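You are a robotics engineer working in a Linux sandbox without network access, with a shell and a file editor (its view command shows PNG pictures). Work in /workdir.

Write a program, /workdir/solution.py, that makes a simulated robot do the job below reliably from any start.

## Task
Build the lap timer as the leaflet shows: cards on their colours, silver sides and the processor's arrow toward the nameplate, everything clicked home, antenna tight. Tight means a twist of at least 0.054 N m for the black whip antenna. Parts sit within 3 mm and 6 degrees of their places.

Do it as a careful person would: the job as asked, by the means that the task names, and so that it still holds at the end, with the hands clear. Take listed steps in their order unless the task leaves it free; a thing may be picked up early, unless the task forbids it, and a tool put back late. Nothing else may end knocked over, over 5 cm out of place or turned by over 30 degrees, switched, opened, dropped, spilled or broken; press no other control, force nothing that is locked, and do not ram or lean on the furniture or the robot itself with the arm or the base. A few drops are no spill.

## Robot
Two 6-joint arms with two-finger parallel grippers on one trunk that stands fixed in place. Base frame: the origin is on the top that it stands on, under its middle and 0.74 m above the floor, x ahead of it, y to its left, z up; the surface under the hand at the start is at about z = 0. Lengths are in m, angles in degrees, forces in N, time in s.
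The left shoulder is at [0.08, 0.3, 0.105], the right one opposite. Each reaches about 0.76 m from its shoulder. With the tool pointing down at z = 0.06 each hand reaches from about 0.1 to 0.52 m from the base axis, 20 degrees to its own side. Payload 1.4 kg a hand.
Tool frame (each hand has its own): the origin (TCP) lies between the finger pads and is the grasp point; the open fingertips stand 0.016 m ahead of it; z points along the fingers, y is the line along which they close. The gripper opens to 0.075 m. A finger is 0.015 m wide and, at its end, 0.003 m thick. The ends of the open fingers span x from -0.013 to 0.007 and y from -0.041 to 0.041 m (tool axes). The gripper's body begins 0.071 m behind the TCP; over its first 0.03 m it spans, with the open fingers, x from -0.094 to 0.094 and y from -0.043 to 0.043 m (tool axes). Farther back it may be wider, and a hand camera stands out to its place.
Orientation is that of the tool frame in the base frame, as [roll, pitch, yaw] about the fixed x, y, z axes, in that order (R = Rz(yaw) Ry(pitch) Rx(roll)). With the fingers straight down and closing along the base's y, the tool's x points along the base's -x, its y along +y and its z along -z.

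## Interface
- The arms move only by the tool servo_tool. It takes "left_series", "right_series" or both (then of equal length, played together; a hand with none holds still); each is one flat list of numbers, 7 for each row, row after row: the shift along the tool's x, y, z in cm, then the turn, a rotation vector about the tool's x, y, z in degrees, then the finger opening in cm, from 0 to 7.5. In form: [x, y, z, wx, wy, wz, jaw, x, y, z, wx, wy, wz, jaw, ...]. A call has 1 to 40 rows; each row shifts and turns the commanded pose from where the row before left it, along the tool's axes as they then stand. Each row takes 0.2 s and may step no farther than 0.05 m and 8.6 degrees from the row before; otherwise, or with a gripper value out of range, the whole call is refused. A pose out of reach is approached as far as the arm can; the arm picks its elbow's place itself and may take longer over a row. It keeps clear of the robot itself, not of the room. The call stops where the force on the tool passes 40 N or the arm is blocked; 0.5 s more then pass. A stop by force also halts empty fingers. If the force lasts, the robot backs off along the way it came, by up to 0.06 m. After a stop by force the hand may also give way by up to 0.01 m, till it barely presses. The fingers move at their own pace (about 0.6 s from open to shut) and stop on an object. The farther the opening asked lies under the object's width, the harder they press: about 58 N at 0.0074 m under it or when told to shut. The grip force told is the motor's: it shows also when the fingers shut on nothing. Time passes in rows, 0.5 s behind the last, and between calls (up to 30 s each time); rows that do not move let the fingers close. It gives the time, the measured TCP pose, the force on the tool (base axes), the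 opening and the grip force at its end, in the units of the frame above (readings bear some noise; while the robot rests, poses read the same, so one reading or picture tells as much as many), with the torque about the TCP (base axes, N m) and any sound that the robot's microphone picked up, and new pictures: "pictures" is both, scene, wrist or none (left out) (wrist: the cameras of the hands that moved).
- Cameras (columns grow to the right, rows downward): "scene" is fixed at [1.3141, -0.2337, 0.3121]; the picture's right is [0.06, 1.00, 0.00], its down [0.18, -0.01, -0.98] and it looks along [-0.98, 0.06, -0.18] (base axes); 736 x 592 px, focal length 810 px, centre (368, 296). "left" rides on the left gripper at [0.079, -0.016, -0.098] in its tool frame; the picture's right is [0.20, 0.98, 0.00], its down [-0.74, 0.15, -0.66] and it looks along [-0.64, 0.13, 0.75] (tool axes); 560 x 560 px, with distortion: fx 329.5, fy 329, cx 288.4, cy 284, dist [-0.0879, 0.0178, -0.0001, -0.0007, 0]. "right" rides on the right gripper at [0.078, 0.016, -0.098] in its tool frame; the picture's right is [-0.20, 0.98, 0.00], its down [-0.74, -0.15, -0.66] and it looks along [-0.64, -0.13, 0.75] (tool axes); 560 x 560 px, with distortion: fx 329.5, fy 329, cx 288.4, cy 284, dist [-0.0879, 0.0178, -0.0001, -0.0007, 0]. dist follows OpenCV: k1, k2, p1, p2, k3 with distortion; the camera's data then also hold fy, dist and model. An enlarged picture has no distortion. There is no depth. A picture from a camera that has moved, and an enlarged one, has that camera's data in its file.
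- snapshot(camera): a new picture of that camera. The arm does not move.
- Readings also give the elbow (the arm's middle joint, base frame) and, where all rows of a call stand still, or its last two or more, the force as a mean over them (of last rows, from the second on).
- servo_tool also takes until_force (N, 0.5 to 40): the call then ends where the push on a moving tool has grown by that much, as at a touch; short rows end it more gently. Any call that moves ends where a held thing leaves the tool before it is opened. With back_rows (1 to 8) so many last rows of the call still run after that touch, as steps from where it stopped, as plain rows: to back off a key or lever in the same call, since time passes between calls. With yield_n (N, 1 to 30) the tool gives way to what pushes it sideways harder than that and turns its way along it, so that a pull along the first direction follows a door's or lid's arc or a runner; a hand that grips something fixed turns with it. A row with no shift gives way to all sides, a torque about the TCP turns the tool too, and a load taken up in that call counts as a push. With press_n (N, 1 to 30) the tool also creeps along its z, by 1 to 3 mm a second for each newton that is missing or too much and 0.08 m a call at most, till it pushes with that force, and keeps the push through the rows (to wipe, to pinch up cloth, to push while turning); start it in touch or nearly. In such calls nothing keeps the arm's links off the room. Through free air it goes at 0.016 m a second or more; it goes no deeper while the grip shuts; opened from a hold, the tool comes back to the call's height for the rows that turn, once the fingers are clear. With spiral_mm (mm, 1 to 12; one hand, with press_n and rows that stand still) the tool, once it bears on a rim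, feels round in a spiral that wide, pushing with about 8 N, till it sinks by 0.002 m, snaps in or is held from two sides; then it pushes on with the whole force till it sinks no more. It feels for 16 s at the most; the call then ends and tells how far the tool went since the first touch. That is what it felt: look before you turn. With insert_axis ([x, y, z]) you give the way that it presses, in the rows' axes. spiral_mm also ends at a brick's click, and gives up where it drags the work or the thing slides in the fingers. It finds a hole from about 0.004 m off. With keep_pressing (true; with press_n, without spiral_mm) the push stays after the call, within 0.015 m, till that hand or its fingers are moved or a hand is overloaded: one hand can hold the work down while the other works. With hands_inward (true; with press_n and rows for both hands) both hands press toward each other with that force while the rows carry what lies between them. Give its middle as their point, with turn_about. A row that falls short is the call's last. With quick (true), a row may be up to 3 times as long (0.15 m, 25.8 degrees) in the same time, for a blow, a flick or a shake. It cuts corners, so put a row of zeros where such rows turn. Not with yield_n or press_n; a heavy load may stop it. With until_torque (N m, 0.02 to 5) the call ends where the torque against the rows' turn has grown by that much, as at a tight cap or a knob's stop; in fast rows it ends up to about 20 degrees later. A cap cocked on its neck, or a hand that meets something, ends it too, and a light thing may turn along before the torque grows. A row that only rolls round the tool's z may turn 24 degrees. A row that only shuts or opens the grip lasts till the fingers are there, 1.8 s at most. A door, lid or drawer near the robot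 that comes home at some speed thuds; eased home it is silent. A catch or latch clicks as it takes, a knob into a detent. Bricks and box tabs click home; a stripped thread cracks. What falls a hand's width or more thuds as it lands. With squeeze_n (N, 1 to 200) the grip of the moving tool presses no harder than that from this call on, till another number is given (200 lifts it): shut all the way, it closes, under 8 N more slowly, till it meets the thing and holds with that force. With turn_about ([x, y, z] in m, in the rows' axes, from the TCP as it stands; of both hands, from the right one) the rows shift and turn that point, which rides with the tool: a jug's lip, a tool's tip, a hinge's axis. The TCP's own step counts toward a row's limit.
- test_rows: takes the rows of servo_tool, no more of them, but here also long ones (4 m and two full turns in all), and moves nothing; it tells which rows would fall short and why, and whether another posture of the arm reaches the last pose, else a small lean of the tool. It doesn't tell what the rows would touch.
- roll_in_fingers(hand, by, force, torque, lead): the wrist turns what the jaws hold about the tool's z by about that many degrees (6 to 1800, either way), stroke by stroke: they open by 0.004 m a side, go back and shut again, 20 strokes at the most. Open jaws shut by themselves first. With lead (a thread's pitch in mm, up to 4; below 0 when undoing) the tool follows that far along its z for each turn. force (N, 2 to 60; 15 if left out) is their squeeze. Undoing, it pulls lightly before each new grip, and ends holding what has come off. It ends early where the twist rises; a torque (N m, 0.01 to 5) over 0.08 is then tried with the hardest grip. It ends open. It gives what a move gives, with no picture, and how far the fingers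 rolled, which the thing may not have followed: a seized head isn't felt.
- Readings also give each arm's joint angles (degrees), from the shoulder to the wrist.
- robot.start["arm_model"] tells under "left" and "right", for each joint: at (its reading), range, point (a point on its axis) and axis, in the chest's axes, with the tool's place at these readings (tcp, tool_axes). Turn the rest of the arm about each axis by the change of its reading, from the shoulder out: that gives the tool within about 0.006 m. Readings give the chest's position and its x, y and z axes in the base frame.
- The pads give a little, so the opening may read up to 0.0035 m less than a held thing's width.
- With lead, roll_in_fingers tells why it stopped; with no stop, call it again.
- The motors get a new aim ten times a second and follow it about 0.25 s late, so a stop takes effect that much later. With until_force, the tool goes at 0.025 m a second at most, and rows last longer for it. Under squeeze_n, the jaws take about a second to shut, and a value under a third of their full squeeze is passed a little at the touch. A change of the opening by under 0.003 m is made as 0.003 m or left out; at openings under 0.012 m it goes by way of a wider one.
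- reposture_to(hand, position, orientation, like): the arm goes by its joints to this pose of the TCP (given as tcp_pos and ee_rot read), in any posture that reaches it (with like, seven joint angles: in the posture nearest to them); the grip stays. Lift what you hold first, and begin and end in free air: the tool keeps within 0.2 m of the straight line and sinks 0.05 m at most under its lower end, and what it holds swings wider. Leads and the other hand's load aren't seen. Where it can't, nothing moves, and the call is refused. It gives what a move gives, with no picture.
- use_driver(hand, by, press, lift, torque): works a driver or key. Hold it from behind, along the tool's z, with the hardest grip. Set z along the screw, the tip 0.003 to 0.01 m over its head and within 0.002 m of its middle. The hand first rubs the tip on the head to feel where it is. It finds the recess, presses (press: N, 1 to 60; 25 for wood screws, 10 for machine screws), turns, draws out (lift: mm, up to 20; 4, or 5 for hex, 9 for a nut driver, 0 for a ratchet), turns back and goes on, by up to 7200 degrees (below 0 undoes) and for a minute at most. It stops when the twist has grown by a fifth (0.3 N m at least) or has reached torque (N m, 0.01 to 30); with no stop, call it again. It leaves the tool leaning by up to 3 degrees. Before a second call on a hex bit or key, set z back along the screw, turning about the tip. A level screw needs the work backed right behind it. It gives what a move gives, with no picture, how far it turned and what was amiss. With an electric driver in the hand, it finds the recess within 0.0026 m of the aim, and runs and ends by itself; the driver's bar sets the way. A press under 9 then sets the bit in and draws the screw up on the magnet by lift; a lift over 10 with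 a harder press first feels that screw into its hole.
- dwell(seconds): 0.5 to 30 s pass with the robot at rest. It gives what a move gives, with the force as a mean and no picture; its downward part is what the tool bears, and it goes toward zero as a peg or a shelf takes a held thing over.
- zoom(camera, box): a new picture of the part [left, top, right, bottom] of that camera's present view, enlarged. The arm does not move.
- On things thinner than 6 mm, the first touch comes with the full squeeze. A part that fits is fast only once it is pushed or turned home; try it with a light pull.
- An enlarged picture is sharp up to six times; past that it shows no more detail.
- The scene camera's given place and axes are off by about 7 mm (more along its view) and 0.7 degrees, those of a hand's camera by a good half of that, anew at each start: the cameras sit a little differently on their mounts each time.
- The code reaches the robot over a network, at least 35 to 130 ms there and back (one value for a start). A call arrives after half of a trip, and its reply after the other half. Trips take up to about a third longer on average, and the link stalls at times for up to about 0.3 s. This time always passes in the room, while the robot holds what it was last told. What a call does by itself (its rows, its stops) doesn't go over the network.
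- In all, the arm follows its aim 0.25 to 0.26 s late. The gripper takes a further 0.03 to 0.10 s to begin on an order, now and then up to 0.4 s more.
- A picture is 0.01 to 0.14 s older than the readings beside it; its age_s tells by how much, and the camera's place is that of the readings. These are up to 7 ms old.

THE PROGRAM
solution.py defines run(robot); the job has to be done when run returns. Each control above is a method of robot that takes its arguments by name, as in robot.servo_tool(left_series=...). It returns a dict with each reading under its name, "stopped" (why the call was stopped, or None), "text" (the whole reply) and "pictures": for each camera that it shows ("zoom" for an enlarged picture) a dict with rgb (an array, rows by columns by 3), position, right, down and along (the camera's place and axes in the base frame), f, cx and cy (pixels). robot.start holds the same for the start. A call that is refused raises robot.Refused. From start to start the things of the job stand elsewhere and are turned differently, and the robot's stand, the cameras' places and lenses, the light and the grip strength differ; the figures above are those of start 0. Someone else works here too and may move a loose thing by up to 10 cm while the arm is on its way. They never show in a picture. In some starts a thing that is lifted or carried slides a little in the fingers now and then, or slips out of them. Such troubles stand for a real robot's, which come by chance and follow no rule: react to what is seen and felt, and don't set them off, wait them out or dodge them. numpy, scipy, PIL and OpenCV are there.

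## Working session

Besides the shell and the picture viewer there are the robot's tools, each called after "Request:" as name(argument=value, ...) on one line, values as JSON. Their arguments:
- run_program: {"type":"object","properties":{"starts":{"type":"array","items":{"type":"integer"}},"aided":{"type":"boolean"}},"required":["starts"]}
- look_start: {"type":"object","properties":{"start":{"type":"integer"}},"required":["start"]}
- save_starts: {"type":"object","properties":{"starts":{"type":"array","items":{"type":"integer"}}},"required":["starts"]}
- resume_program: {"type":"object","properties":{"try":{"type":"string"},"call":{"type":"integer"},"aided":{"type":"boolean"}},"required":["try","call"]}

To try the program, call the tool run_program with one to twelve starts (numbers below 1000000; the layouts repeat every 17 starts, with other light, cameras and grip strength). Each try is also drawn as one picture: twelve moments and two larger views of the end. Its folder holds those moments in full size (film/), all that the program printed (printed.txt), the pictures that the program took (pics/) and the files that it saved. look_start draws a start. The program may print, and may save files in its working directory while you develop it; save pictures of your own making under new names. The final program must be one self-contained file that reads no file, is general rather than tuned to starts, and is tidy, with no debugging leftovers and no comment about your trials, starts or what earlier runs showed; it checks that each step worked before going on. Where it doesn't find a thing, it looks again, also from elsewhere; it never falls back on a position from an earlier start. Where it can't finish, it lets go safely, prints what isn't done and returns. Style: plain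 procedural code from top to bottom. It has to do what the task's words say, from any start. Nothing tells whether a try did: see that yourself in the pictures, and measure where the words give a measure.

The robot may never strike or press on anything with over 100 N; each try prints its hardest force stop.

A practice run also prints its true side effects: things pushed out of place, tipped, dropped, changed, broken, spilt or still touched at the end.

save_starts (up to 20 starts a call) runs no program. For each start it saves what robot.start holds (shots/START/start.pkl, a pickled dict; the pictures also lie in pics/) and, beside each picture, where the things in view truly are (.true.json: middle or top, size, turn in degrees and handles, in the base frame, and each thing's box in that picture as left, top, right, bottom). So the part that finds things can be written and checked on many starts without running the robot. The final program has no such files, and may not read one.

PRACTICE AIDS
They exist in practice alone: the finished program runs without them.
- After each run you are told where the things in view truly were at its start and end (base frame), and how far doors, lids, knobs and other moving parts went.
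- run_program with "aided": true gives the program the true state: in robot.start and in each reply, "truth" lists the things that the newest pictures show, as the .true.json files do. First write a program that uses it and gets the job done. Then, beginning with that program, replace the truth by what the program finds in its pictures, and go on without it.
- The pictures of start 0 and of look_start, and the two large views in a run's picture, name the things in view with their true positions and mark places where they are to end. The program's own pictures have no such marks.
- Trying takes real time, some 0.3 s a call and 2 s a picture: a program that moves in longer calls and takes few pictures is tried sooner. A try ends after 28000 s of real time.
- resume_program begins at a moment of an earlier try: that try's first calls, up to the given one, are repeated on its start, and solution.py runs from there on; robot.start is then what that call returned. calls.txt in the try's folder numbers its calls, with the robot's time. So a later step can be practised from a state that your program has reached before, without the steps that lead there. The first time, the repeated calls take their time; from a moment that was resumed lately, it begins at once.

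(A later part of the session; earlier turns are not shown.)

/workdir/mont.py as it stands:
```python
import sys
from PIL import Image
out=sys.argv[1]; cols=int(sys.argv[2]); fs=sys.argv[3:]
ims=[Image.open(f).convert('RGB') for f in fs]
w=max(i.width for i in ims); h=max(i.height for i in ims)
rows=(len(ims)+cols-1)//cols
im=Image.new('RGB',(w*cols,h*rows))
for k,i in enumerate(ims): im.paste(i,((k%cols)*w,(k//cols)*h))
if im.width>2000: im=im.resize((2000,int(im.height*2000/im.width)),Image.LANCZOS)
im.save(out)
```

```bash
cd /workdir; cat runs/004_start2/printed.txt | head -75; cd runs/004_start2/pics; python3 /workdir/mont.py /workdir/pics/a.png 3 *zoom*.png; cat 0*zoom.json
```

```text
/workdir/runs/004_start2 ['.link', 'solution.py', 'printed.txt', 'pics']
start 0.0 [0.3972, -0.2967, 0.1183] [179.7, -2.1, -179.9] [-0.3, -0.3, -0.8] [0.4, 26.6, 0.0, 73.6, 81.9, 89.7, 0.3] 0.075 None
time_s: 0.8
left_tcp_pos: [0.3043, 0.2979, 0.1342]
left_ee_rot: [-179.9, -1.3, -180.0]
left_contact_force: [0.2, 0.7, -0.4]
left_mean force: [-0.16, -0.02, -0.01]
left_wrist_torque: [-0.03, -0.01, 0.0]
left_finger_gap: 0.075
left_finger_force: 0.0
left_joint angles: [0.3, 4.7, 0.0, 97.8, 78.8, 89.9, 0.4]
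left_elbow: [0.1022, 0.3, 0.3679]
right_tcp_pos: [0.3972, -0.2965, 0.1183]
right_ee_rot: [179.7, -2.1, -179.9]
right_contact_force: [-0.2, 0.8, 0.0]
right_mean force: [-0.24, 0.11, 0.0]
right_wrist_torque: [-0.02, 0.03, 0.02]
right_finger_gap: 0.075
right_finger_force: 0.1
right_joint angles: [0.4, 26.6, 0.0, 73.6, 81.9, 89.7, 0.3]
right_elbow: [0.198, -0.2991, 0.341]
right joints allow a turn about the tool's z of: [120.0, -120.0]
chest position: [-0.0001, -0.0, 0.105]
chest axes: [[1.0, 0.0, 0.0], [0.0, 1.0, 0.0], [0.0, 0.0, 1.0]]
dict_keys(['stopped', 'text', 'time_s', 'left_tcp_pos', 'left_ee_rot', 'left_contact_force', 'left_mean force', 'left_wrist_torque', 'left_finger_gap', 'left_finger_force', 'left_joint angles', 'left_elbow', 'right_tcp_pos', 'right_ee_rot', 'right_contact_force', 'right_mean force', 'right_wrist_torque', 'right_finger_gap', 'right_finger_force', 'right_joint angles', 'right_elbow', "right joints allow a turn about the tool's z of", 'chest position', 'chest axes', 'pictures'])
zero 1.6 [0.3972, -0.2965, 0.1183] [179.7, -2.1, -179.9] [0.6, 1.0, 0.1] [0.4, 26.6, 0.0, 73.6, 81.9, 89.7, 0.3] 0.075 None
zero 2.4 [0.3972, -0.2965, 0.1183] [179.7, -2.1, -179.9] [0.0, -0.9, 0.1] [0.4, 26.6, 0.0, 73.6, 81.9, 89.7, 0.3] 0.075 None
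zero 3.2 [0.3972, -0.2965, 0.1183] [179.7, -2.1, -179.9] [0.2, 1.0, 0.7] [0.4, 26.6, 0.0, 73.6, 81.9, 89.7, 0.3] 0.075 None
x+1 4.0 [0.396, -0.2959, 0.1173] [179.7, -2.4, -179.9] [-5.3, 0.0, -2.2] [0.5, 26.6, 0.0, 73.8, 81.9, 89.7, 0.4] 0.075 None
x+1 4.8 [0.3956, -0.297, 0.1171] [179.7, -2.4, -180.0] [0.7, 0.9, 0.0] [0.4, 26.5, 0.0, 74.0, 81.9, 89.7, 0.3] 0.075 None
x+1 5.6 [0.3941, -0.2965, 0.1168] [179.7, -2.5, -179.9] [3.3, 0.0, 0.9] [0.4, 26.3, 0.0, 74.5, 81.7, 89.7, 0.3] 0.075 None
x+1 6.4 [0.3935, -0.2959, 0.1176] [179.7, -2.4, -179.9] [2.7, -0.5, 1.3] [0.5, 26.0, 0.0, 74.6, 81.8, 89.7, 0.4] 0.075 None
x+1 7.2 [0.3923, -0.2964, 0.1175] [179.7, -2.5, -179.9] [2.9, 0.5, 0.2] [0.4, 25.8, 0.0, 75.1, 81.6, 89.7, 0.3] 0.075 None
x+1 8.0 [0.3912, -0.2961, 0.1171] [179.7, -2.5, -179.9] [2.9, -0.8, 1.1] [0.5, 25.5, 0.0, 75.5, 81.5, 89.7, 0.4] 0.075 None
x-1 8.8 [0.3912, -0.2964, 0.1171] [179.7, -2.5, -179.9] [0.9, -0.2, 0.7] [0.4, 25.5, 0.0, 75.5, 81.5, 89.7, 0.3] 0.075 None
x-1 9.6 [0.3916, -0.2964, 0.1176] [179.7, -2.5, -179.9] [-6.9, -0.3, -3.6] [0.4, 25.6, 0.0, 75.3, 81.6, 89.7, 0.3] 0.075 None
x-1 10.4 [0.3931, -0.2964, 0.1188] [179.7, -2.1, -179.9] [-2.0, -0.6, 0.0] [0.4, 25.6, 0.0, 74.9, 81.6, 89.7, 0.3] 0.075 None
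x-1 11.2 [0.3941, -0.2968, 0.1185] [179.7, -2.0, -179.9] [-1.3, 0.5, -1.1] [0.4, 25.8, 0.0, 74.7, 81.6, 89.7, 0.3] 0.075 None
x-1 11.9 [0.3959, -0.2961, 0.1191] [179.7, -2.0, -179.9] [-6.8, 0.1, -3.8] [0.5, 26.2, 0.0, 74.0, 81.8, 89.7, 0.4] 0.075 None
x-1 12.7 [0.3962, -0.2965, 0.119] [179.7, -2.0, -179.9] [-2.0, -0.2, -0.9] [0.4, 26.3, 0.0, 73.9, 81.8, 89.7, 0.3] 0.075 None
y+1 13.5 [0.3966, -0.2958, 0.1189] [179.7, -1.9, -179.8] [-0.9, -0.5, -1.4] [0.5, 26.3, 0.0, 73.9, 81.8, 89.7, 0.4] 0.075 None
y+1 14.3 [0.3966, -0.2954, 0.1189] [179.7, -1.9, -179.8] [-0.8, -0.3, -0.7] [0.6, 26.3, 0.0, 73.9, 81.8, 89.7, 0.4] 0.075 None
y+1 15.1 [0.3965, -0.2946, 0.1187] [179.7, -2.0, -179.8] [-1.6, -0.6, -0.4] [0.7, 26.3, 0.0, 73.9, 81.8, 89.7, 0.5] 0.075 None
y+1 15.9 [0.397, -0.2948, 0.1198] [179.7, -1.8, -179.9] [4.4, 0.0, 1.4] [0.7, 26.3, 0.0, 73.7, 81.8, 89.7, 0.6] 0.075 None
y+1 16.7 [0.3966, -0.2928, 0.1195] [179.7, -1.9, -179.8] [0.3, -0.7, 0.3] [1.0, 26.3, 0.0, 73.7, 81.9, 89.7, 0.8] 0.075 None
y+1 17.5 [0.3966, -0.2916, 0.1195] [179.7, -1.9, -179.8] [0.4, 0.2, 0.6] [1.2, 26.3, 0.0, 73.7, 81.9, 89.7, 1.0] 0.075 None
y-1 18.3 [0.3967, -0.292, 0.1195] [179.7, -1.9, -179.9] [-2.1, -0.7, 0.2] [1.1, 26.3, 0.0, 73.7, 81.9, 89.7, 0.9] 0.075 None
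y-1 19.1 [0.3968, -0.2928, 0.1194] [179.7, -2.0, -179.9] [-6.3, 0.0, -1.8] [1.0, 26.4, 0.0, 73.7, 81.9, 89.7, 0.9] 0.075 None
y-1 19.9 [0.397, -0.2933, 0.1194] [179.7, -1.9, -180.0] [-2.5, 0.1, -1.4] [0.9, 26.3, 0.0, 73.7, 81.9, 89.7, 0.9] 0.075 None
y-1 20.7 [0.3967, -0.2937, 0.1194] [179.7, -1.9, -180.0] [-2.3, 0.5, -0.2] [0.8, 26.3, 0.0, 73.7, 81.9, 89.7, 0.8] 0.075 None
y-1 21.5 [0.3969, -0.295, 0.1195] [179.7, -1.9, -180.0] [-1.0, -0.3, -0.7] [0.6, 26.3, 0.0, 73.7, 81.9, 89.7, 0.7] 0.075 None
y-1 22.3 [0.3967, -0.2964, 0.1193] [179.7, -1.9, -180.0] [-2.3, 0.7, -1.4] [0.4, 26.3, 0.0, 73.7, 81.9, 89.7, 0.5] 0.075 None
y-1 23.1 [0.3968, -0.2961, 0.1194] [179.7, -1.9, -180.0] [-1.3, -0.4, 0.1] [0.5, 26.3, 0.0, 73.7, 81.9, 89.7, 0.5] 0.075 None
y-1 23.9 [0.3968, -0.2971, 0.1193] [179.7, -1.9, -180.0] [-1.7, -0.7, -0.4] [0.3, 26.3, 0.0, 73.7, 81.9, 89.7, 0.3] 0.075 None
z+1 24.7 [0.3969, -0.2971, 0.119] [179.7, -1.9, -180.0] [0.0, 1.0, 0.4] [0.3, 26.4, 0.0, 73.7, 81.9, 89.7, 0.3] 0.075 None
z+1 25.5 [0.3975, -0.2972, 0.1188] [179.7, -1.8, -180.0] [0.1, 0.2, 0.4] [0.3, 26.4, 0.0, 73.8, 81.6, 89.7, 0.3] 0.075 None
z+1 26.2 [0.3966, -0.2973, 0.1174] [179.7, -2.0, -180.0] [-1.8, -0.4, 0.1] [0.2, 26.4, 0.0, 74.1, 81.5, 89.7, 0.3] 0.075 None
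z+1 27.1 [0.3972, -0.2979, 0.1165] [179.7, -1.9, 180.0] [0.8, 0.4, 1.3] [0.2, 26.4, 0.0, 74.3, 81.2, 89.7, 0.2] 0.075 None
z+1 27.9 [0.3974, -0.2977, 0.1152] [179.7, -1.9, 180.0] [4.9, -0.7, 1.8] [0.2, 26.4, 0.0, 74.6, 81.0, 89.7, 0.2] 0.075 None
z+1 28.7 [0.3965, -0.2977, 0.1131] [179.7, -2.1, -180.0] [1.8, 0.1, 0.7] [0.2, 26.4, 0.0, 75.2, 80.6, 89.7, 0.2] 0.075 None
z-1 29.4 [0.3963, -0.2979, 0.1131] [179.7, -2.2, -180.0] [-1.0, 0.1, -0.5] [0.2, 26.4, 0.0, 75.2, 80.7, 89.7, 0.2] 0.075 None
z-1 30.2 [0.3965, -0.2976, 0.1138] [179.7, -2.1, 180.0] [-1.4, 0.7, -0.2] [0.2, 26.4, 0.0, 74.9, 80.8, 89.7, 0.2] 0.075 None
z-1 31.0 [0.3971, -0.2975, 0.1151] [179.7, -2.0, -180.0] [-5.3, 0.8, -2.3] [0.3, 26.4, 0.0, 74.5, 81.0, 89.7, 0.2] 0.075 None
z-1 31.8 [0.3966, -0.2978, 0.116] [179.7, -2.0, -180.0] [-3.1, -0.1, -1.5] [0.2, 26.4, 0.0, 74.5, 81.2, 89.7, 0.2] 0.075 None
z-1 32.6 [0.397, -0.2978, 0.1172] [179.7, -2.0, -180.0] [-1.5, 0.2, -0.4] [0.2, 26.4, 0.0, 74.1, 81.4, 89.7, 0.2] 0.075 None
z-1 33.4 [0.3976, -0.2973, 0.1184] [179.7, -2.0, -180.0] [-6.2, -0.5, -3.3] [0.3, 26.6, 0.0, 73.6, 81.8, 89.7, 0.2] 0.075 None
z-1 34.2 [0.3968, -0.2981, 0.1193] [179.7, -2.1, -180.0] [-4.8, 0.5, -2.5] [0.2, 26.5, 0.0, 73.4, 82.1, 89.7, 0.2] 0.075 None
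z-1 35.0 [0.3967, -0.297, 0.12] [179.7, -2.1, -179.9] [-2.0, 0.7, -1.6] [0.4, 26.5, 0.0, 73.3, 82.2, 89.7, 0.3] 0.075 None
dwell 38.6 [0.3971, -0.2973, 0.1197] [179.7, -2.1, -179.9] [-2.1, 0.7, -0.7] [0.3, 26.5, 0.0, 73.3, 82.2, 89.7, 0.2] 0.075 None
roll 40.4 [0.3974, -0.2993, 0.1196] [177.5, -0.5, -105.2] [0.7, 0.6, -1.1] [6.8, 19.9, 0.0, 82.4, 80.1, 89.5, -68.0] 0.075 None
roll 43.5 [0.398, -0.2984, 0.1198] [-177.9, 0.2, 75.4] [7.1, 0.3, 1.5] [-7.2, 14.5, 0.0, 89.4, 78.2, 89.9, 97.4] 0.0 None
{'stopped': None, 'text': 'right hand would fall short: row 2 (row 2: joint 4 at its end (1 is at the shoulder); short by 0.261 m and 0.0 degrees; no clear posture reaches the last pose from here)', 'right hand would fall short': 'row 2 (row 2: joint 4 at its end (1 is at the shoulder); short by 0.261 m and 0.0 degrees; no clear posture reaches the last pose from here)', 'pictures': {}}
{"position": [1.203, -0.4284, 0.4839], "right": [0.3694, 0.9293, 0.0], "down": [0.3956, -0.1573, -0.9048], "along": [-0.8408, 0.3343, -0.4257], "f": 1847.7, "cx": 800.4, "cy": 504.5, "age_s": 0.126}{"position": [0.321, -0.2822, 0.2216], "right": [0.2021, 0.9794, -0.0038], "down": [0.7619, -0.1547, 0.6289], "along": [0.6153, -0.13, -0.7775], "f": 296.1, "cx": 287.9, "cy": 284.0, "age_s": 0.027}{"position": [1.203, -0.4284, 0.4839], "right": [0.3694, 0.9293, 0.0], "down": [0.3956, -0.1573, -0.9048], "along": [-0.8408, 0.3343, -0.4257], "f": 1847.7, "cx": 800.4, "cy": 504.5, "age_s": 0.115}{"position": [1.203, -0.4284, 0.4839], "right": [0.3694, 0.9293, 0.0], "down": [0.3956, -0.1573, -0.9048], "along": [-0.8408, 0.3343, -0.4257], "f": 1847.7, "cx": 800.4, "cy": 504.5, "age_s": 0.08}{"position": [0.4363, -0.2273, 0.2169], "right": [0.8962, -0.4421, -0.0373], "down": [-0.3068, -0.6782, 0.6677], "along":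 [-0.3204, -0.587, -0.7435], "f": 296.1, "cx": 287.9, "cy": 284.0, "age_s": 0.048}
```

View /workdir/pics/a.png

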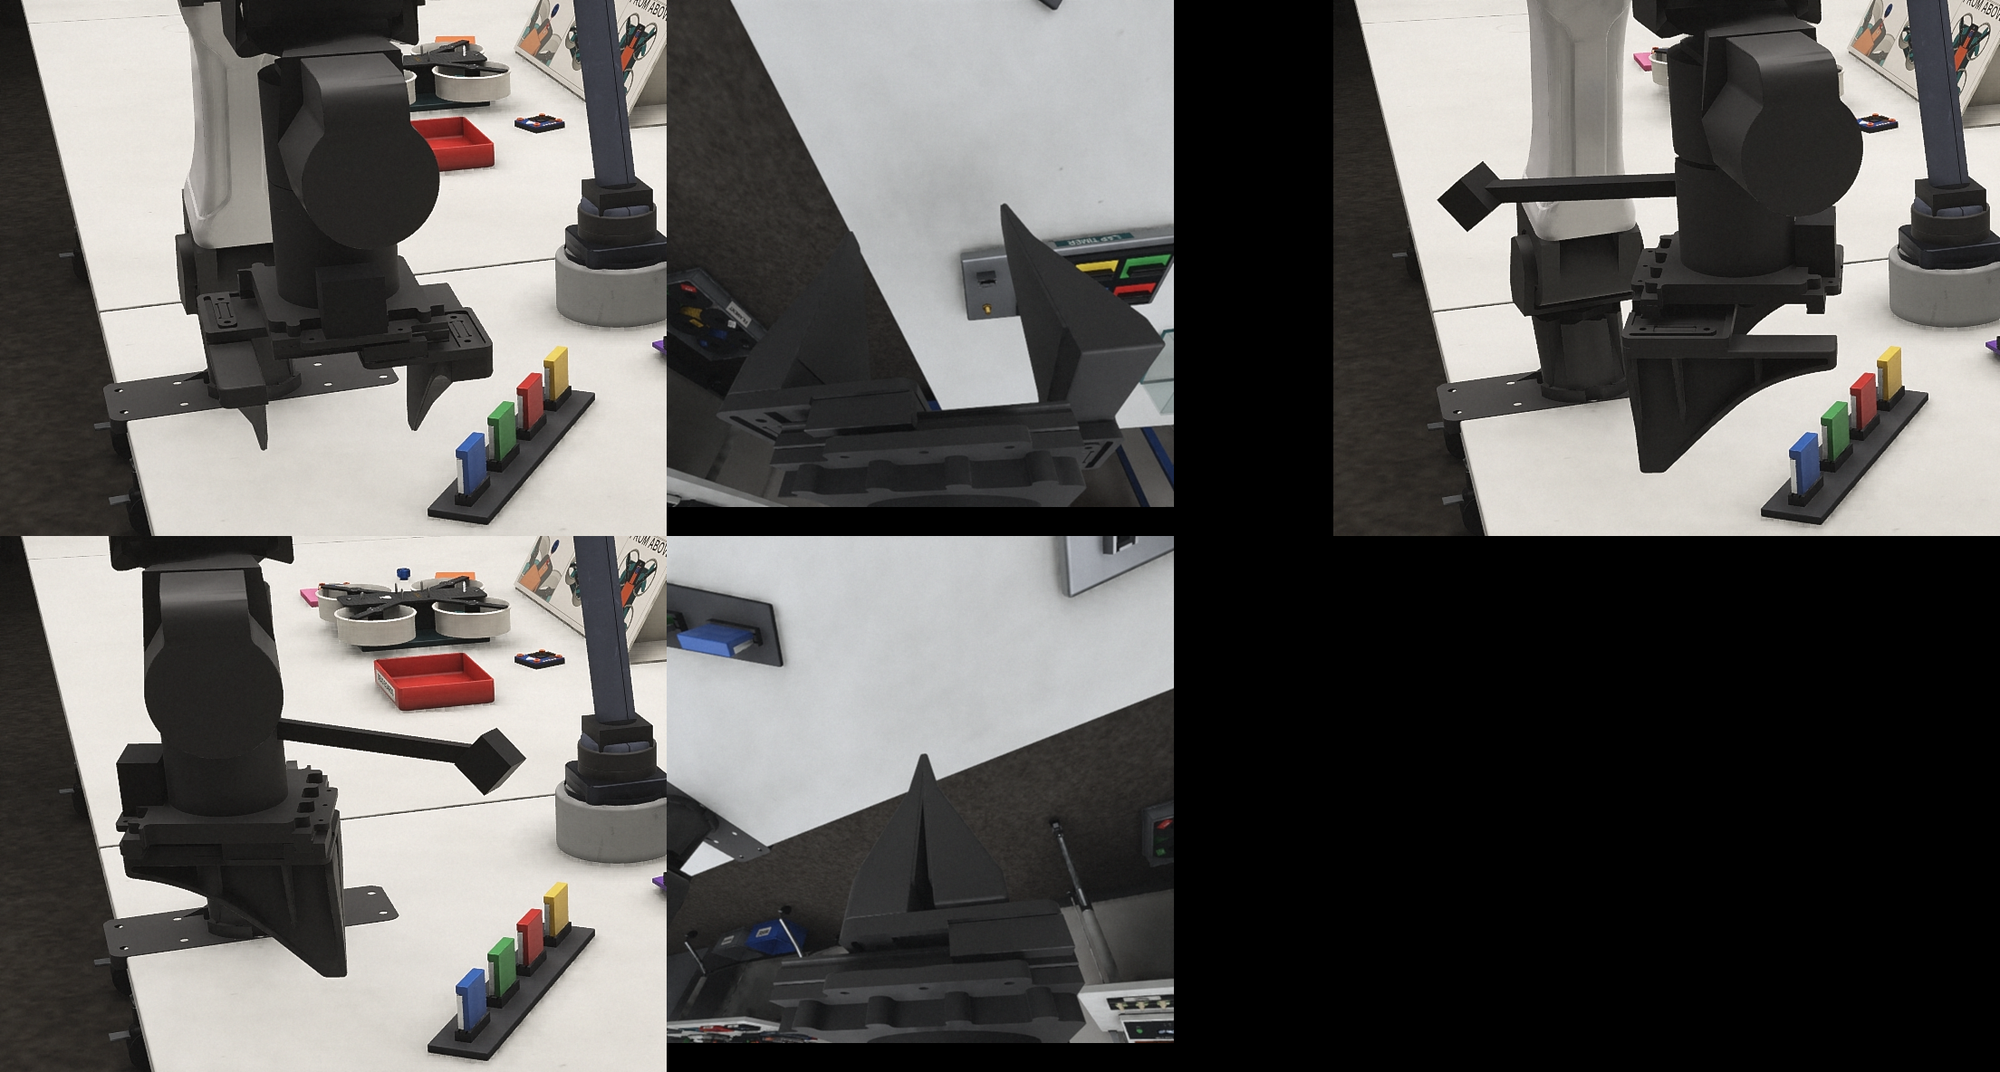

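```bash
cd /workdir; mkdir -p dev; cat > dev/kin.py <<'E'
import numpy as np, cv2
from scipy.spatial.transform import Rotation as Rot
rad=np.radians; deg=np.degrees
def pose(p=(0,0,0),R=None):
    T=np.eye(4); T[:3,3]=p
    if R is not None: T[:3,:3]=R
    return T
def rot(axis,a):
    return pose(R=Rot.from_euler(axis,a,degrees=True).as_matrix())
def inv(T):
    return pose(-T[:3,:3].T@T[:3,3],T[:3,:3].T)
def rv(T): return Rot.from_matrix(T[:3,:3]).as_rotvec()
def exp(w,t=(0,0,0)): return pose(t,Rot.from_rotvec(w).as_matrix())
def app(T,P): return np.asarray(P)@T[:3,:3].T+T[:3,3]
AX={'right':np.array([0.06,-0.3,0.105]),'left':np.array([0.06,0.3,0.105])}
L1,L2,OFF,L3,LZ,LX=0.264,0.2523,13.77,0.074,0.1663,0.044
LO=np.array([-148,-88,14,-88,2,-118.]);HI=np.array([173,118,175,88,178,118.])
def fk(q,hand='right'):
    T=pose(AX[hand])@rot('z',q[0])@pose((0.02,0,0))@rot('y',q[1])@pose((0,0,L1))@rot('y',q[2]-OFF)@pose((0,0,L2))@rot('y',q[3]+OFF)@pose((0,0,L3))
    return T@rot('x',q[4]-90)@rot('z',q[5])@pose((LX,0,LZ))
def ik(T,hand='right'):
    W=app(T,(-LX,0,-LZ))-AX[hand]
    q1=np.arctan2(W[1],W[0])
    M=(rot('z',-deg(q1))@T)[:3,:3]
    s=np.arctan2(M[0,2],M[2,2])%(2*np.pi); q5=-np.arcsin(M[1,2]); q6=np.arctan2(M[1,0],M[1,1])
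    r=np.hypot(W[0],W[1])-0.02-L3*np.sin(s); h=W[2]-L3*np.cos(s)
    c=(r*r+h*h-L1*L1-L2*L2)/(2*L1*L2)
    if abs(c)>1: return None
    e=np.arccos(c); q2=np.arctan2(r,h)-np.arctan2(L2*np.sin(e),L1+L2*np.cos(e))
    q=np.array([deg(q1),deg(q2),deg(e)+OFF,deg(s-q2-e)-OFF,deg(q5)+90,deg(q6)])
    return q
def ok(q,m=0): return q is not None and (q>=LO+m).all() and (q<=HI-m).all()
def tcp(r,h='right'): return pose(r[h+'_tcp_pos'],Rot.from_euler('xyz',r[h+'_ee_rot'],degrees=True).as_matrix())
def joints(r,h='right'): return np.delete(np.array(r[h+'_joint angles']),2)
def down(p,yaw=0,tilt=0):
    """tool pointing down, camera toward -yaw direction, leaning outward by tilt"""
    return pose(p)@rot('z',yaw)@rot('y',180-tilt)
def rows(path,jaw,step=0.03,ang=6):
    out=[]
    for A,B in zip(path[:-1],path[1:]):
        D=inv(A)@B; w=rv(D); n=int(max(1,np.ceil(np.linalg.norm(D[:3,3])/step),np.ceil(deg(np.linalg.norm(w))/ang)))
        prev=np.eye(4)
        for i in range(1,n+1):
            cur=exp(w*i/n,D[:3,3]*i/n); d=inv(prev)@cur; prev=cur
            out.append([*(d[:3,3]*100),*deg(rv(d)),jaw*100])
    return out
class Arm:
    def __init__(s,robot,hand='right',jaw=0.075):
        s.robot=robot; s.h=hand; s.r=robot.start; s.jaw=jaw
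    @property
    def T(s): return tcp(s.r,s.h)
    def send(s,rs,**k):
        for i in range(0,len(rs),40):
            s.r=s.robot.servo_tool(**{s.h+'_series':[float(round(x,4)) for r in rs[i:i+40] for x in r]},**k)
            if s.r['stopped']: print('STOP',s.r['stopped']); break
        return s.r
    def line(s,T,step=0.03,**k): return s.send(rows([s.T,T],s.jaw,step),**k)
    def go(s,T,fix=1):
        q0=ik(s.T,s.h); q1=ik(T,s.h); assert ok(q1),q1
        n=int(np.abs(q1-q0).max()/5)+1
        s.send(rows([fk(q0+(q1-q0)*i/n,s.h) for i in range(n+1)],s.jaw,0.045,8))
        for i in range(fix): s.line(T)
        return s.r
    def grip(s,jaw,**k):
        s.jaw=jaw; return s.send([[0,0,0,0,0,0,jaw*100]],**k)
    def show(s,tag=''):
        r=s.r;h=s.h
        print(tag,r['time_s'],r[h+'_tcp_pos'],r[h+'_ee_rot'],'F',r[h+'_contact_force'],'q',joints(r,h),'gap',r[h+'_finger_gap'],r[h+'_finger_force'],r['stopped'],
              {k:v for k,v in r.items() if not k.startswith(('left','right','chest','text','time','pic','stopped','truth'))})
CAM=pose((0.078,0.016,-0.098),Rot.from_matrix(np.array([[-0.20,0.98,0.00],[-0.74,-0.15,-0.66],[-0.64,-0.13,0.75]]).T).as_matrix())
def cam(p): return pose(p['position'],Rot.from_matrix(np.array([p['right'],p['down'],p['along']]).T).as_matrix())
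if __name__=='__main__':
    np.set_printoptions(precision=4,suppress=True)
    for p,e,q in [([0.3972,-0.2967,0.1183],[179.7,-2.1,-179.9],[0.4,26.6,73.6,81.9,89.7,0.3]),([0.3974,-0.2993,0.1196],[177.5,-0.5,-105.2],[6.8,19.9,82.4,80.1,89.5,-68.0]),([0.398,-0.2984,0.1198],[-177.9,0.2,75.4],[-7.2,14.5,89.4,78.2,89.9,97.4])]:
        T=pose(p,Rot.from_euler('xyz',e,degrees=True).as_matrix()); print(ik(T),q,(inv(fk(q))@T)[:3,3],deg(rv(inv(fk(q))@T)))
    for z in (0.02,0.06,0.1,0.14,0.18):
        print(z,[(t,[round(float(f([r for r in np.arange(0.1,0.85,0.002) if ok(ik(down((0.06+r,-0.3,z),0,t)),1)] or [0])),3) for f in (min,max)]) for t in (0,15,30,45,60,70,80)])
E
python3 dev/kin.py
```

```text
[ 0.3723 26.5921 73.5986 81.9078 89.69    0.2722] [0.4, 26.6, 73.6, 81.9, 89.7, 0.3] [ 0.     -0.0002 -0.0001] [-0.011  -0.0015 -0.0002]
[  6.8267  19.9016  82.495   80.1084  89.5258 -67.9728] [6.8, 19.9, 82.4, 80.1, 89.5, -68.0] [0.0001 0.0004 0.0004] [-0.0875  0.0644  0.0015]
[-7.1817 14.4793 89.4097 78.2192 89.9271 97.4206] [-7.2, 14.5, 89.4, 78.2, 89.9, 97.4] [ 0.     -0.0001 -0.    ] [ 0.0046 -0.0286  0.0023]
0.02 [(0, [0.1, 0.464]), (15, [0.1, 0.53]), (30, [0.1, 0.596]), (45, [0.126, 0.66]), (60, [0.258, 0.716]), (70, [0.312, 0.744]), (80, [0.362, 0.764])]
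0.06 [(0, [0.1, 0.442]), (15, [0.1, 0.516]), (30, [0.1, 0.582]), (45, [0.104, 0.65]), (60, [0.176, 0.708]), (70, [0.274, 0.74]), (80, [0.33, 0.762])]
0.1 [(0, [0.1, 0.408]), (15, [0.1, 0.496]), (30, [0.1, 0.566]), (45, [0.1, 0.636]), (60, [0.154, 0.698]), (70, [0.198, 0.732]), (80, [0.29, 0.758])]
0.14 [(0, [0.1, 0.356]), (15, [0.1, 0.468]), (30, [0.1, 0.544]), (45, [0.1, 0.616]), (60, [0.124, 0.684]), (70, [0.174, 0.722]), (80, [0.216, 0.75])]
0.18 [(0, [0.0, 0.0]), (15, [0.106, 0.428]), (30, [0.1, 0.518]), (45, [0.1, 0.594]), (60, [0.124, 0.666]), (70, [0.142, 0.706]), (80, [0.192, 0.738])]
```

```bash
cd /workdir; cat >> dev/kin.py <<'E'
def truth(r):
    return {t['name']:t for t in r['truth']} if isinstance(r['truth'],list) else r['truth']
def view_pose(P,yaw,tilt,dist,up=20):
    """tool pose that has P at dist from the camera, up degrees above the picture's middle"""
    Pt=app(CAM,dist*np.array([0,-np.sin(rad(up)),np.cos(rad(up))]))
    T=down((0,0,0),yaw,tilt); T[:3,3]=np.array(P)-T[:3,:3]@Pt
    return T
def zoom_at(arm,P,size):
    c=app(inv(arm.T@CAM),P); x=c[:2]/c[2]; r2=x@x; u=x*(1-0.0879*r2+0.0178*r2*r2)*329.3+(288.4,284)
    h=size/2/np.linalg.norm(c)*329*(1+r2*0.7); h=min(max(h,47),280)
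    u=np.clip(u,h,560-h)
    return arm.robot.zoom(camera=arm.h,box=[int(u[0]-h),int(u[1]-h),int(u[0]+h),int(u[1]+h)])['pictures']['zoom']
E
cat > solution.py <<'E'
import sys; sys.path.insert(0,'/workdir/dev')
from kin import *
def run(robot):
    print(robot.start['truth'])
    tr=truth(robot.start)
    a=Arm(robot)
    def look(P,yaw,tilt,dist,size,up=22):
        T=view_pose(P,yaw,tilt,dist,up); q=ik(T)
        print('view',P,yaw,tilt,T[:3,3],q)
        if not ok(q,1): print('skip'); return
        a.go(T); a.show(); zoom_at(a,P,size)
    B=np.array(tr['timer base']['centre'])
    for yaw in (-75,-30,20,66,110):
        look(B,yaw,0,0.21,0.26)
    yw=rad(tr['timer base']['yaw']); ex=np.array([np.cos(yw),np.sin(yw),0])
    for yaw in (66,-24):
      for s in (-0.06,0.0,0.07):
        look(B+s*ex,yaw,0,0.18,0.09)
    for yaw in (-20,50,120):
        look(tr['purple processor board']['centre'],yaw,5,0.19,0.09)
    look(tr['purple processor board']['centre'],50,30,0.17,0.09,18)
    for yaw in (-130,-60,0):
        look(tr['clear cover']['centre'],yaw,5,0.22,0.22)
E
```

```text
(no output)
```

Request:
run_program(starts=[11], aided=true)

```text
start 11: the program ran to its end; ended at 64 s after 54 calls; force stops 0; side effects: none; picture: runs/005_start11/film.png
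truly, at the start (base frame, m): timer base middle [0.288, -0.185, 0.015], turned -114.0 degrees; red receiver card middle [0.103, 0.069, 0.025], turned -82.0 degrees; blue receiver card middle [0.116, -0.03, 0.025], turned -82.0 degrees; green receiver card middle [0.109, 0.02, 0.025], turned -82.0 degrees; yellow receiver card middle [0.096, 0.119, 0.025], turned -82.0 degrees; purple processor board middle [0.291, -0.017, 0.01], turned -161.0 degrees; clear cover middle [0.181, -0.527, 0.035], turned -53.0 degrees; orange log stick middle [0.35, 0.126, 0.03], turned -84.0 degrees; black whip antenna middle [0.343, 0.189, 0.059], turned 6.0 degrees; leaflet middle [0.546, -0.197, 0.133], turned -83.0 degrees; small parts stand middle [0.35, 0.121, 0.009], turned -84.0 degrees; receiver stand middle [0.106, 0.045, 0.007], turned -82.0 degrees; wire reel middle [0.63, -0.62, 0.013], turned -10.0 degrees
truly, at the end (base frame, m): timer base middle [0.288, -0.185, 0.015], turned -114.0 degrees; red receiver card middle [0.103, 0.069, 0.025], turned -82.0 degrees; blue receiver card middle [0.116, -0.03, 0.025], turned -82.0 degrees; green receiver card middle [0.109, 0.02, 0.025], turned -82.0 degrees; yellow receiver card middle [0.096, 0.119, 0.025], turned -82.0 degrees; purple processor board middle [0.291, -0.017, 0.01], turned -161.0 degrees; clear cover middle [0.181, -0.527, 0.035], turned -53.0 degrees; orange log stick middle [0.35, 0.126, 0.03], turned -84.0 degrees; black whip antenna middle [0.343, 0.189, 0.059], turned 6.0 degrees; small parts stand middle [0.35, 0.121, 0.009], turned -84.0 degrees; receiver stand middle [0.106, 0.045, 0.007], turned -82.0 degrees
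19711884  0.08708788] [ 16.60426426   6.15482225 106.75820908  67.08696867  90.
  40.60426426]
 32.0 [0.3046, -0.1983, 0.0877] [179.9, 0.1, 156.0] F [-3.5, -0.3, -1.9] q [ 16.4   5.9 106.9  67.1  90.   40.4] gap 0.075 0.0 None {}
view [ 0.25952843 -0.24894818  0.015     ] -24 0 [ 0.27633061 -0.26106703  0.08708788] [  4.68807174  -2.49637244 115.70192295  66.79444949  90.
  28.68807174]
 34.0 [0.2765, -0.2614, 0.0868] [-179.8, 0.2, 156.0] F [0.6, 0.8, 0.7] q [  4.8  -2.5 115.7  66.7  90.2  28.7] gap 0.075 0.0 None {}
view [0.291, -0.017, 0.01] -20 5 [ 0.29907786 -0.02375365  0.09271486] [44.95321314 22.74018398 83.82698867 71.31161618 94.52877891 64.8693274 ]
 37.3 [0.2994, -0.0239, 0.0927] [-179.7, 5.0, 160.1] F [-5.1, -5.0, -2.0] q [45.  23.1 83.3 71.8 94.6 64.8] gap 0.075 0.1 None {}
view [0.291, -0.017, 0.01] 50 5 [ 0.30010914 -0.01171917  0.09271486] [50.19391576 28.45046107 75.58779369 70.96177373 90.01690084  0.19317785]
 41.4 [0.3002, -0.0106, 0.0922] [179.9, 5.2, -129.7] F [1.6, 0.8, 0.1] q [50.3 28.5 75.6 70.7 89.9  0. ] gap 0.075 0.1 None {}
view [0.291, -0.017, 0.01] 120 5 [ 0.28915316 -0.00663406  0.09271486] [ 56.06575005  24.44251638  81.41203431  71.94392791  85.5096513
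 -63.84792704]
 45.5 [0.2888, -0.006, 0.0925] [179.9, 5.0, -60.1] F [1.8, 2.0, 0.5] q [ 56.1  24.6  81.2  72.   85.4 -63.7] gap 0.075 0.1 None {}
view [0.291, -0.017, 0.01] 50 30 [ 0.28133219 -0.03269664  0.06686555] [ 50.43048041   0.693319   119.65999607  29.64738519  90.21523869
   0.37280873]
 49.7 [0.2812, -0.0338, 0.0666] [-179.9, 30.0, -129.8] F [-4.3, -4.3, -1.9] q [ 50.4   0.5 119.9  29.5  90.2   0.2] gap 0.075 0.0 None {}
view [0.181, -0.527, 0.035] -130 5 [ 0.18114103 -0.52430688  0.14511651] [-67.48765347  -1.60194009 100.90241155  78.3871214   94.43434944
  62.42280649]
 56.1 [0.1809, -0.5248, 0.1477] [179.8, 5.0, 49.9] F [-1.3, 2.0, -1.5] q [-67.6  -1.7 100.4  78.8  94.4  62.4] gap 0.075 0.0 None {}
view [0.181, -0.527, 0.035] -60 5 [ 0.17851753 -0.52594637  0.14511651] [-62.08192255   1.4028745   97.95340529  75.64700397  89.81858812
  -2.07400714]
 60.3 [0.1798, -0.5261, 0.1447] [179.8, 5.0, 120.2] F [-3.8, 3.4, -3.5] q [-62.    1.6  97.8  75.6  89.6  -2.2] gap 0.075 0.0 None {}
view [0.181, -0.527, 0.035] 0 5 [ 0.1788463  -0.52862307  0.14511651] [-57.05021174  -0.56691815  99.89327402  77.94925546  85.8058409
 -56.95043322]
 63.9 [0.1796, -0.5293, 0.1459] [-179.8, 5.1, -179.9] F [1.7, -3.9, 1.6] q [-57.   -0.5  99.7  77.9  85.9 -56.9] gap 0.075 0.1 None {}
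```

```bash
cd /workdir; head -c 700 runs/005_start11/printed.txt; echo; grep -c skip runs/005_start11/printed.txt; cd runs/005_start11/pics; ls *zoom*.png; python3 /workdir/mont.py /workdir/pics/a.png 4 $(ls *zoom*.png | head -11); python3 /workdir/mont.py /workdir/pics/b.png 4 $(ls *zoom*.png | tail -7)
```

```text
[{'name': 'timer base', 'centre': [0.288, -0.185, 0.015], 'size': [0.21, 0.1, 0.03], 'yaw': -114.0, 'tilt': 0, 'foot_top_z': [0.0, 0.03]}, {'name': 'red receiver card', 'centre': [0.103, 0.069, 0.025], 'size': [0.028, 0.008, 0.036], 'yaw': -82.0, 'tilt': 0, 'foot_top_z': [0.007, 0.043]}, {'name': 'blue receiver card', 'centre': [0.116, -0.03, 0.025], 'size': [0.028, 0.008, 0.036], 'yaw': -82.0, 'tilt': 0, 'foot_top_z': [0.007, 0.043]}, {'name': 'green receiver card', 'centre': [0.109, 0.02, 0.025], 'size': [0.028, 0.008, 0.036], 'yaw': -82.0, 'tilt': 0, 'foot_top_z': [0.007, 0.043]}, {'name': 'yellow receiver card', 'centre': [0.096, 0.119, 0.025], 'size': [0.028, 0.008, 0.036], 'yaw': -82.0
0
004_zoom.png
007_zoom.png
011_zoom.png
014_zoom.png
018_zoom.png
021_zoom.png
025_zoom.png
028_zoom.png
032_zoom.png
035_zoom.png
038_zoom.png
042_zoom.png
045_zoom.png
049_zoom.png
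052_zoom.png
057_zoom.png
060_zoom.png
064_zoom.png
```

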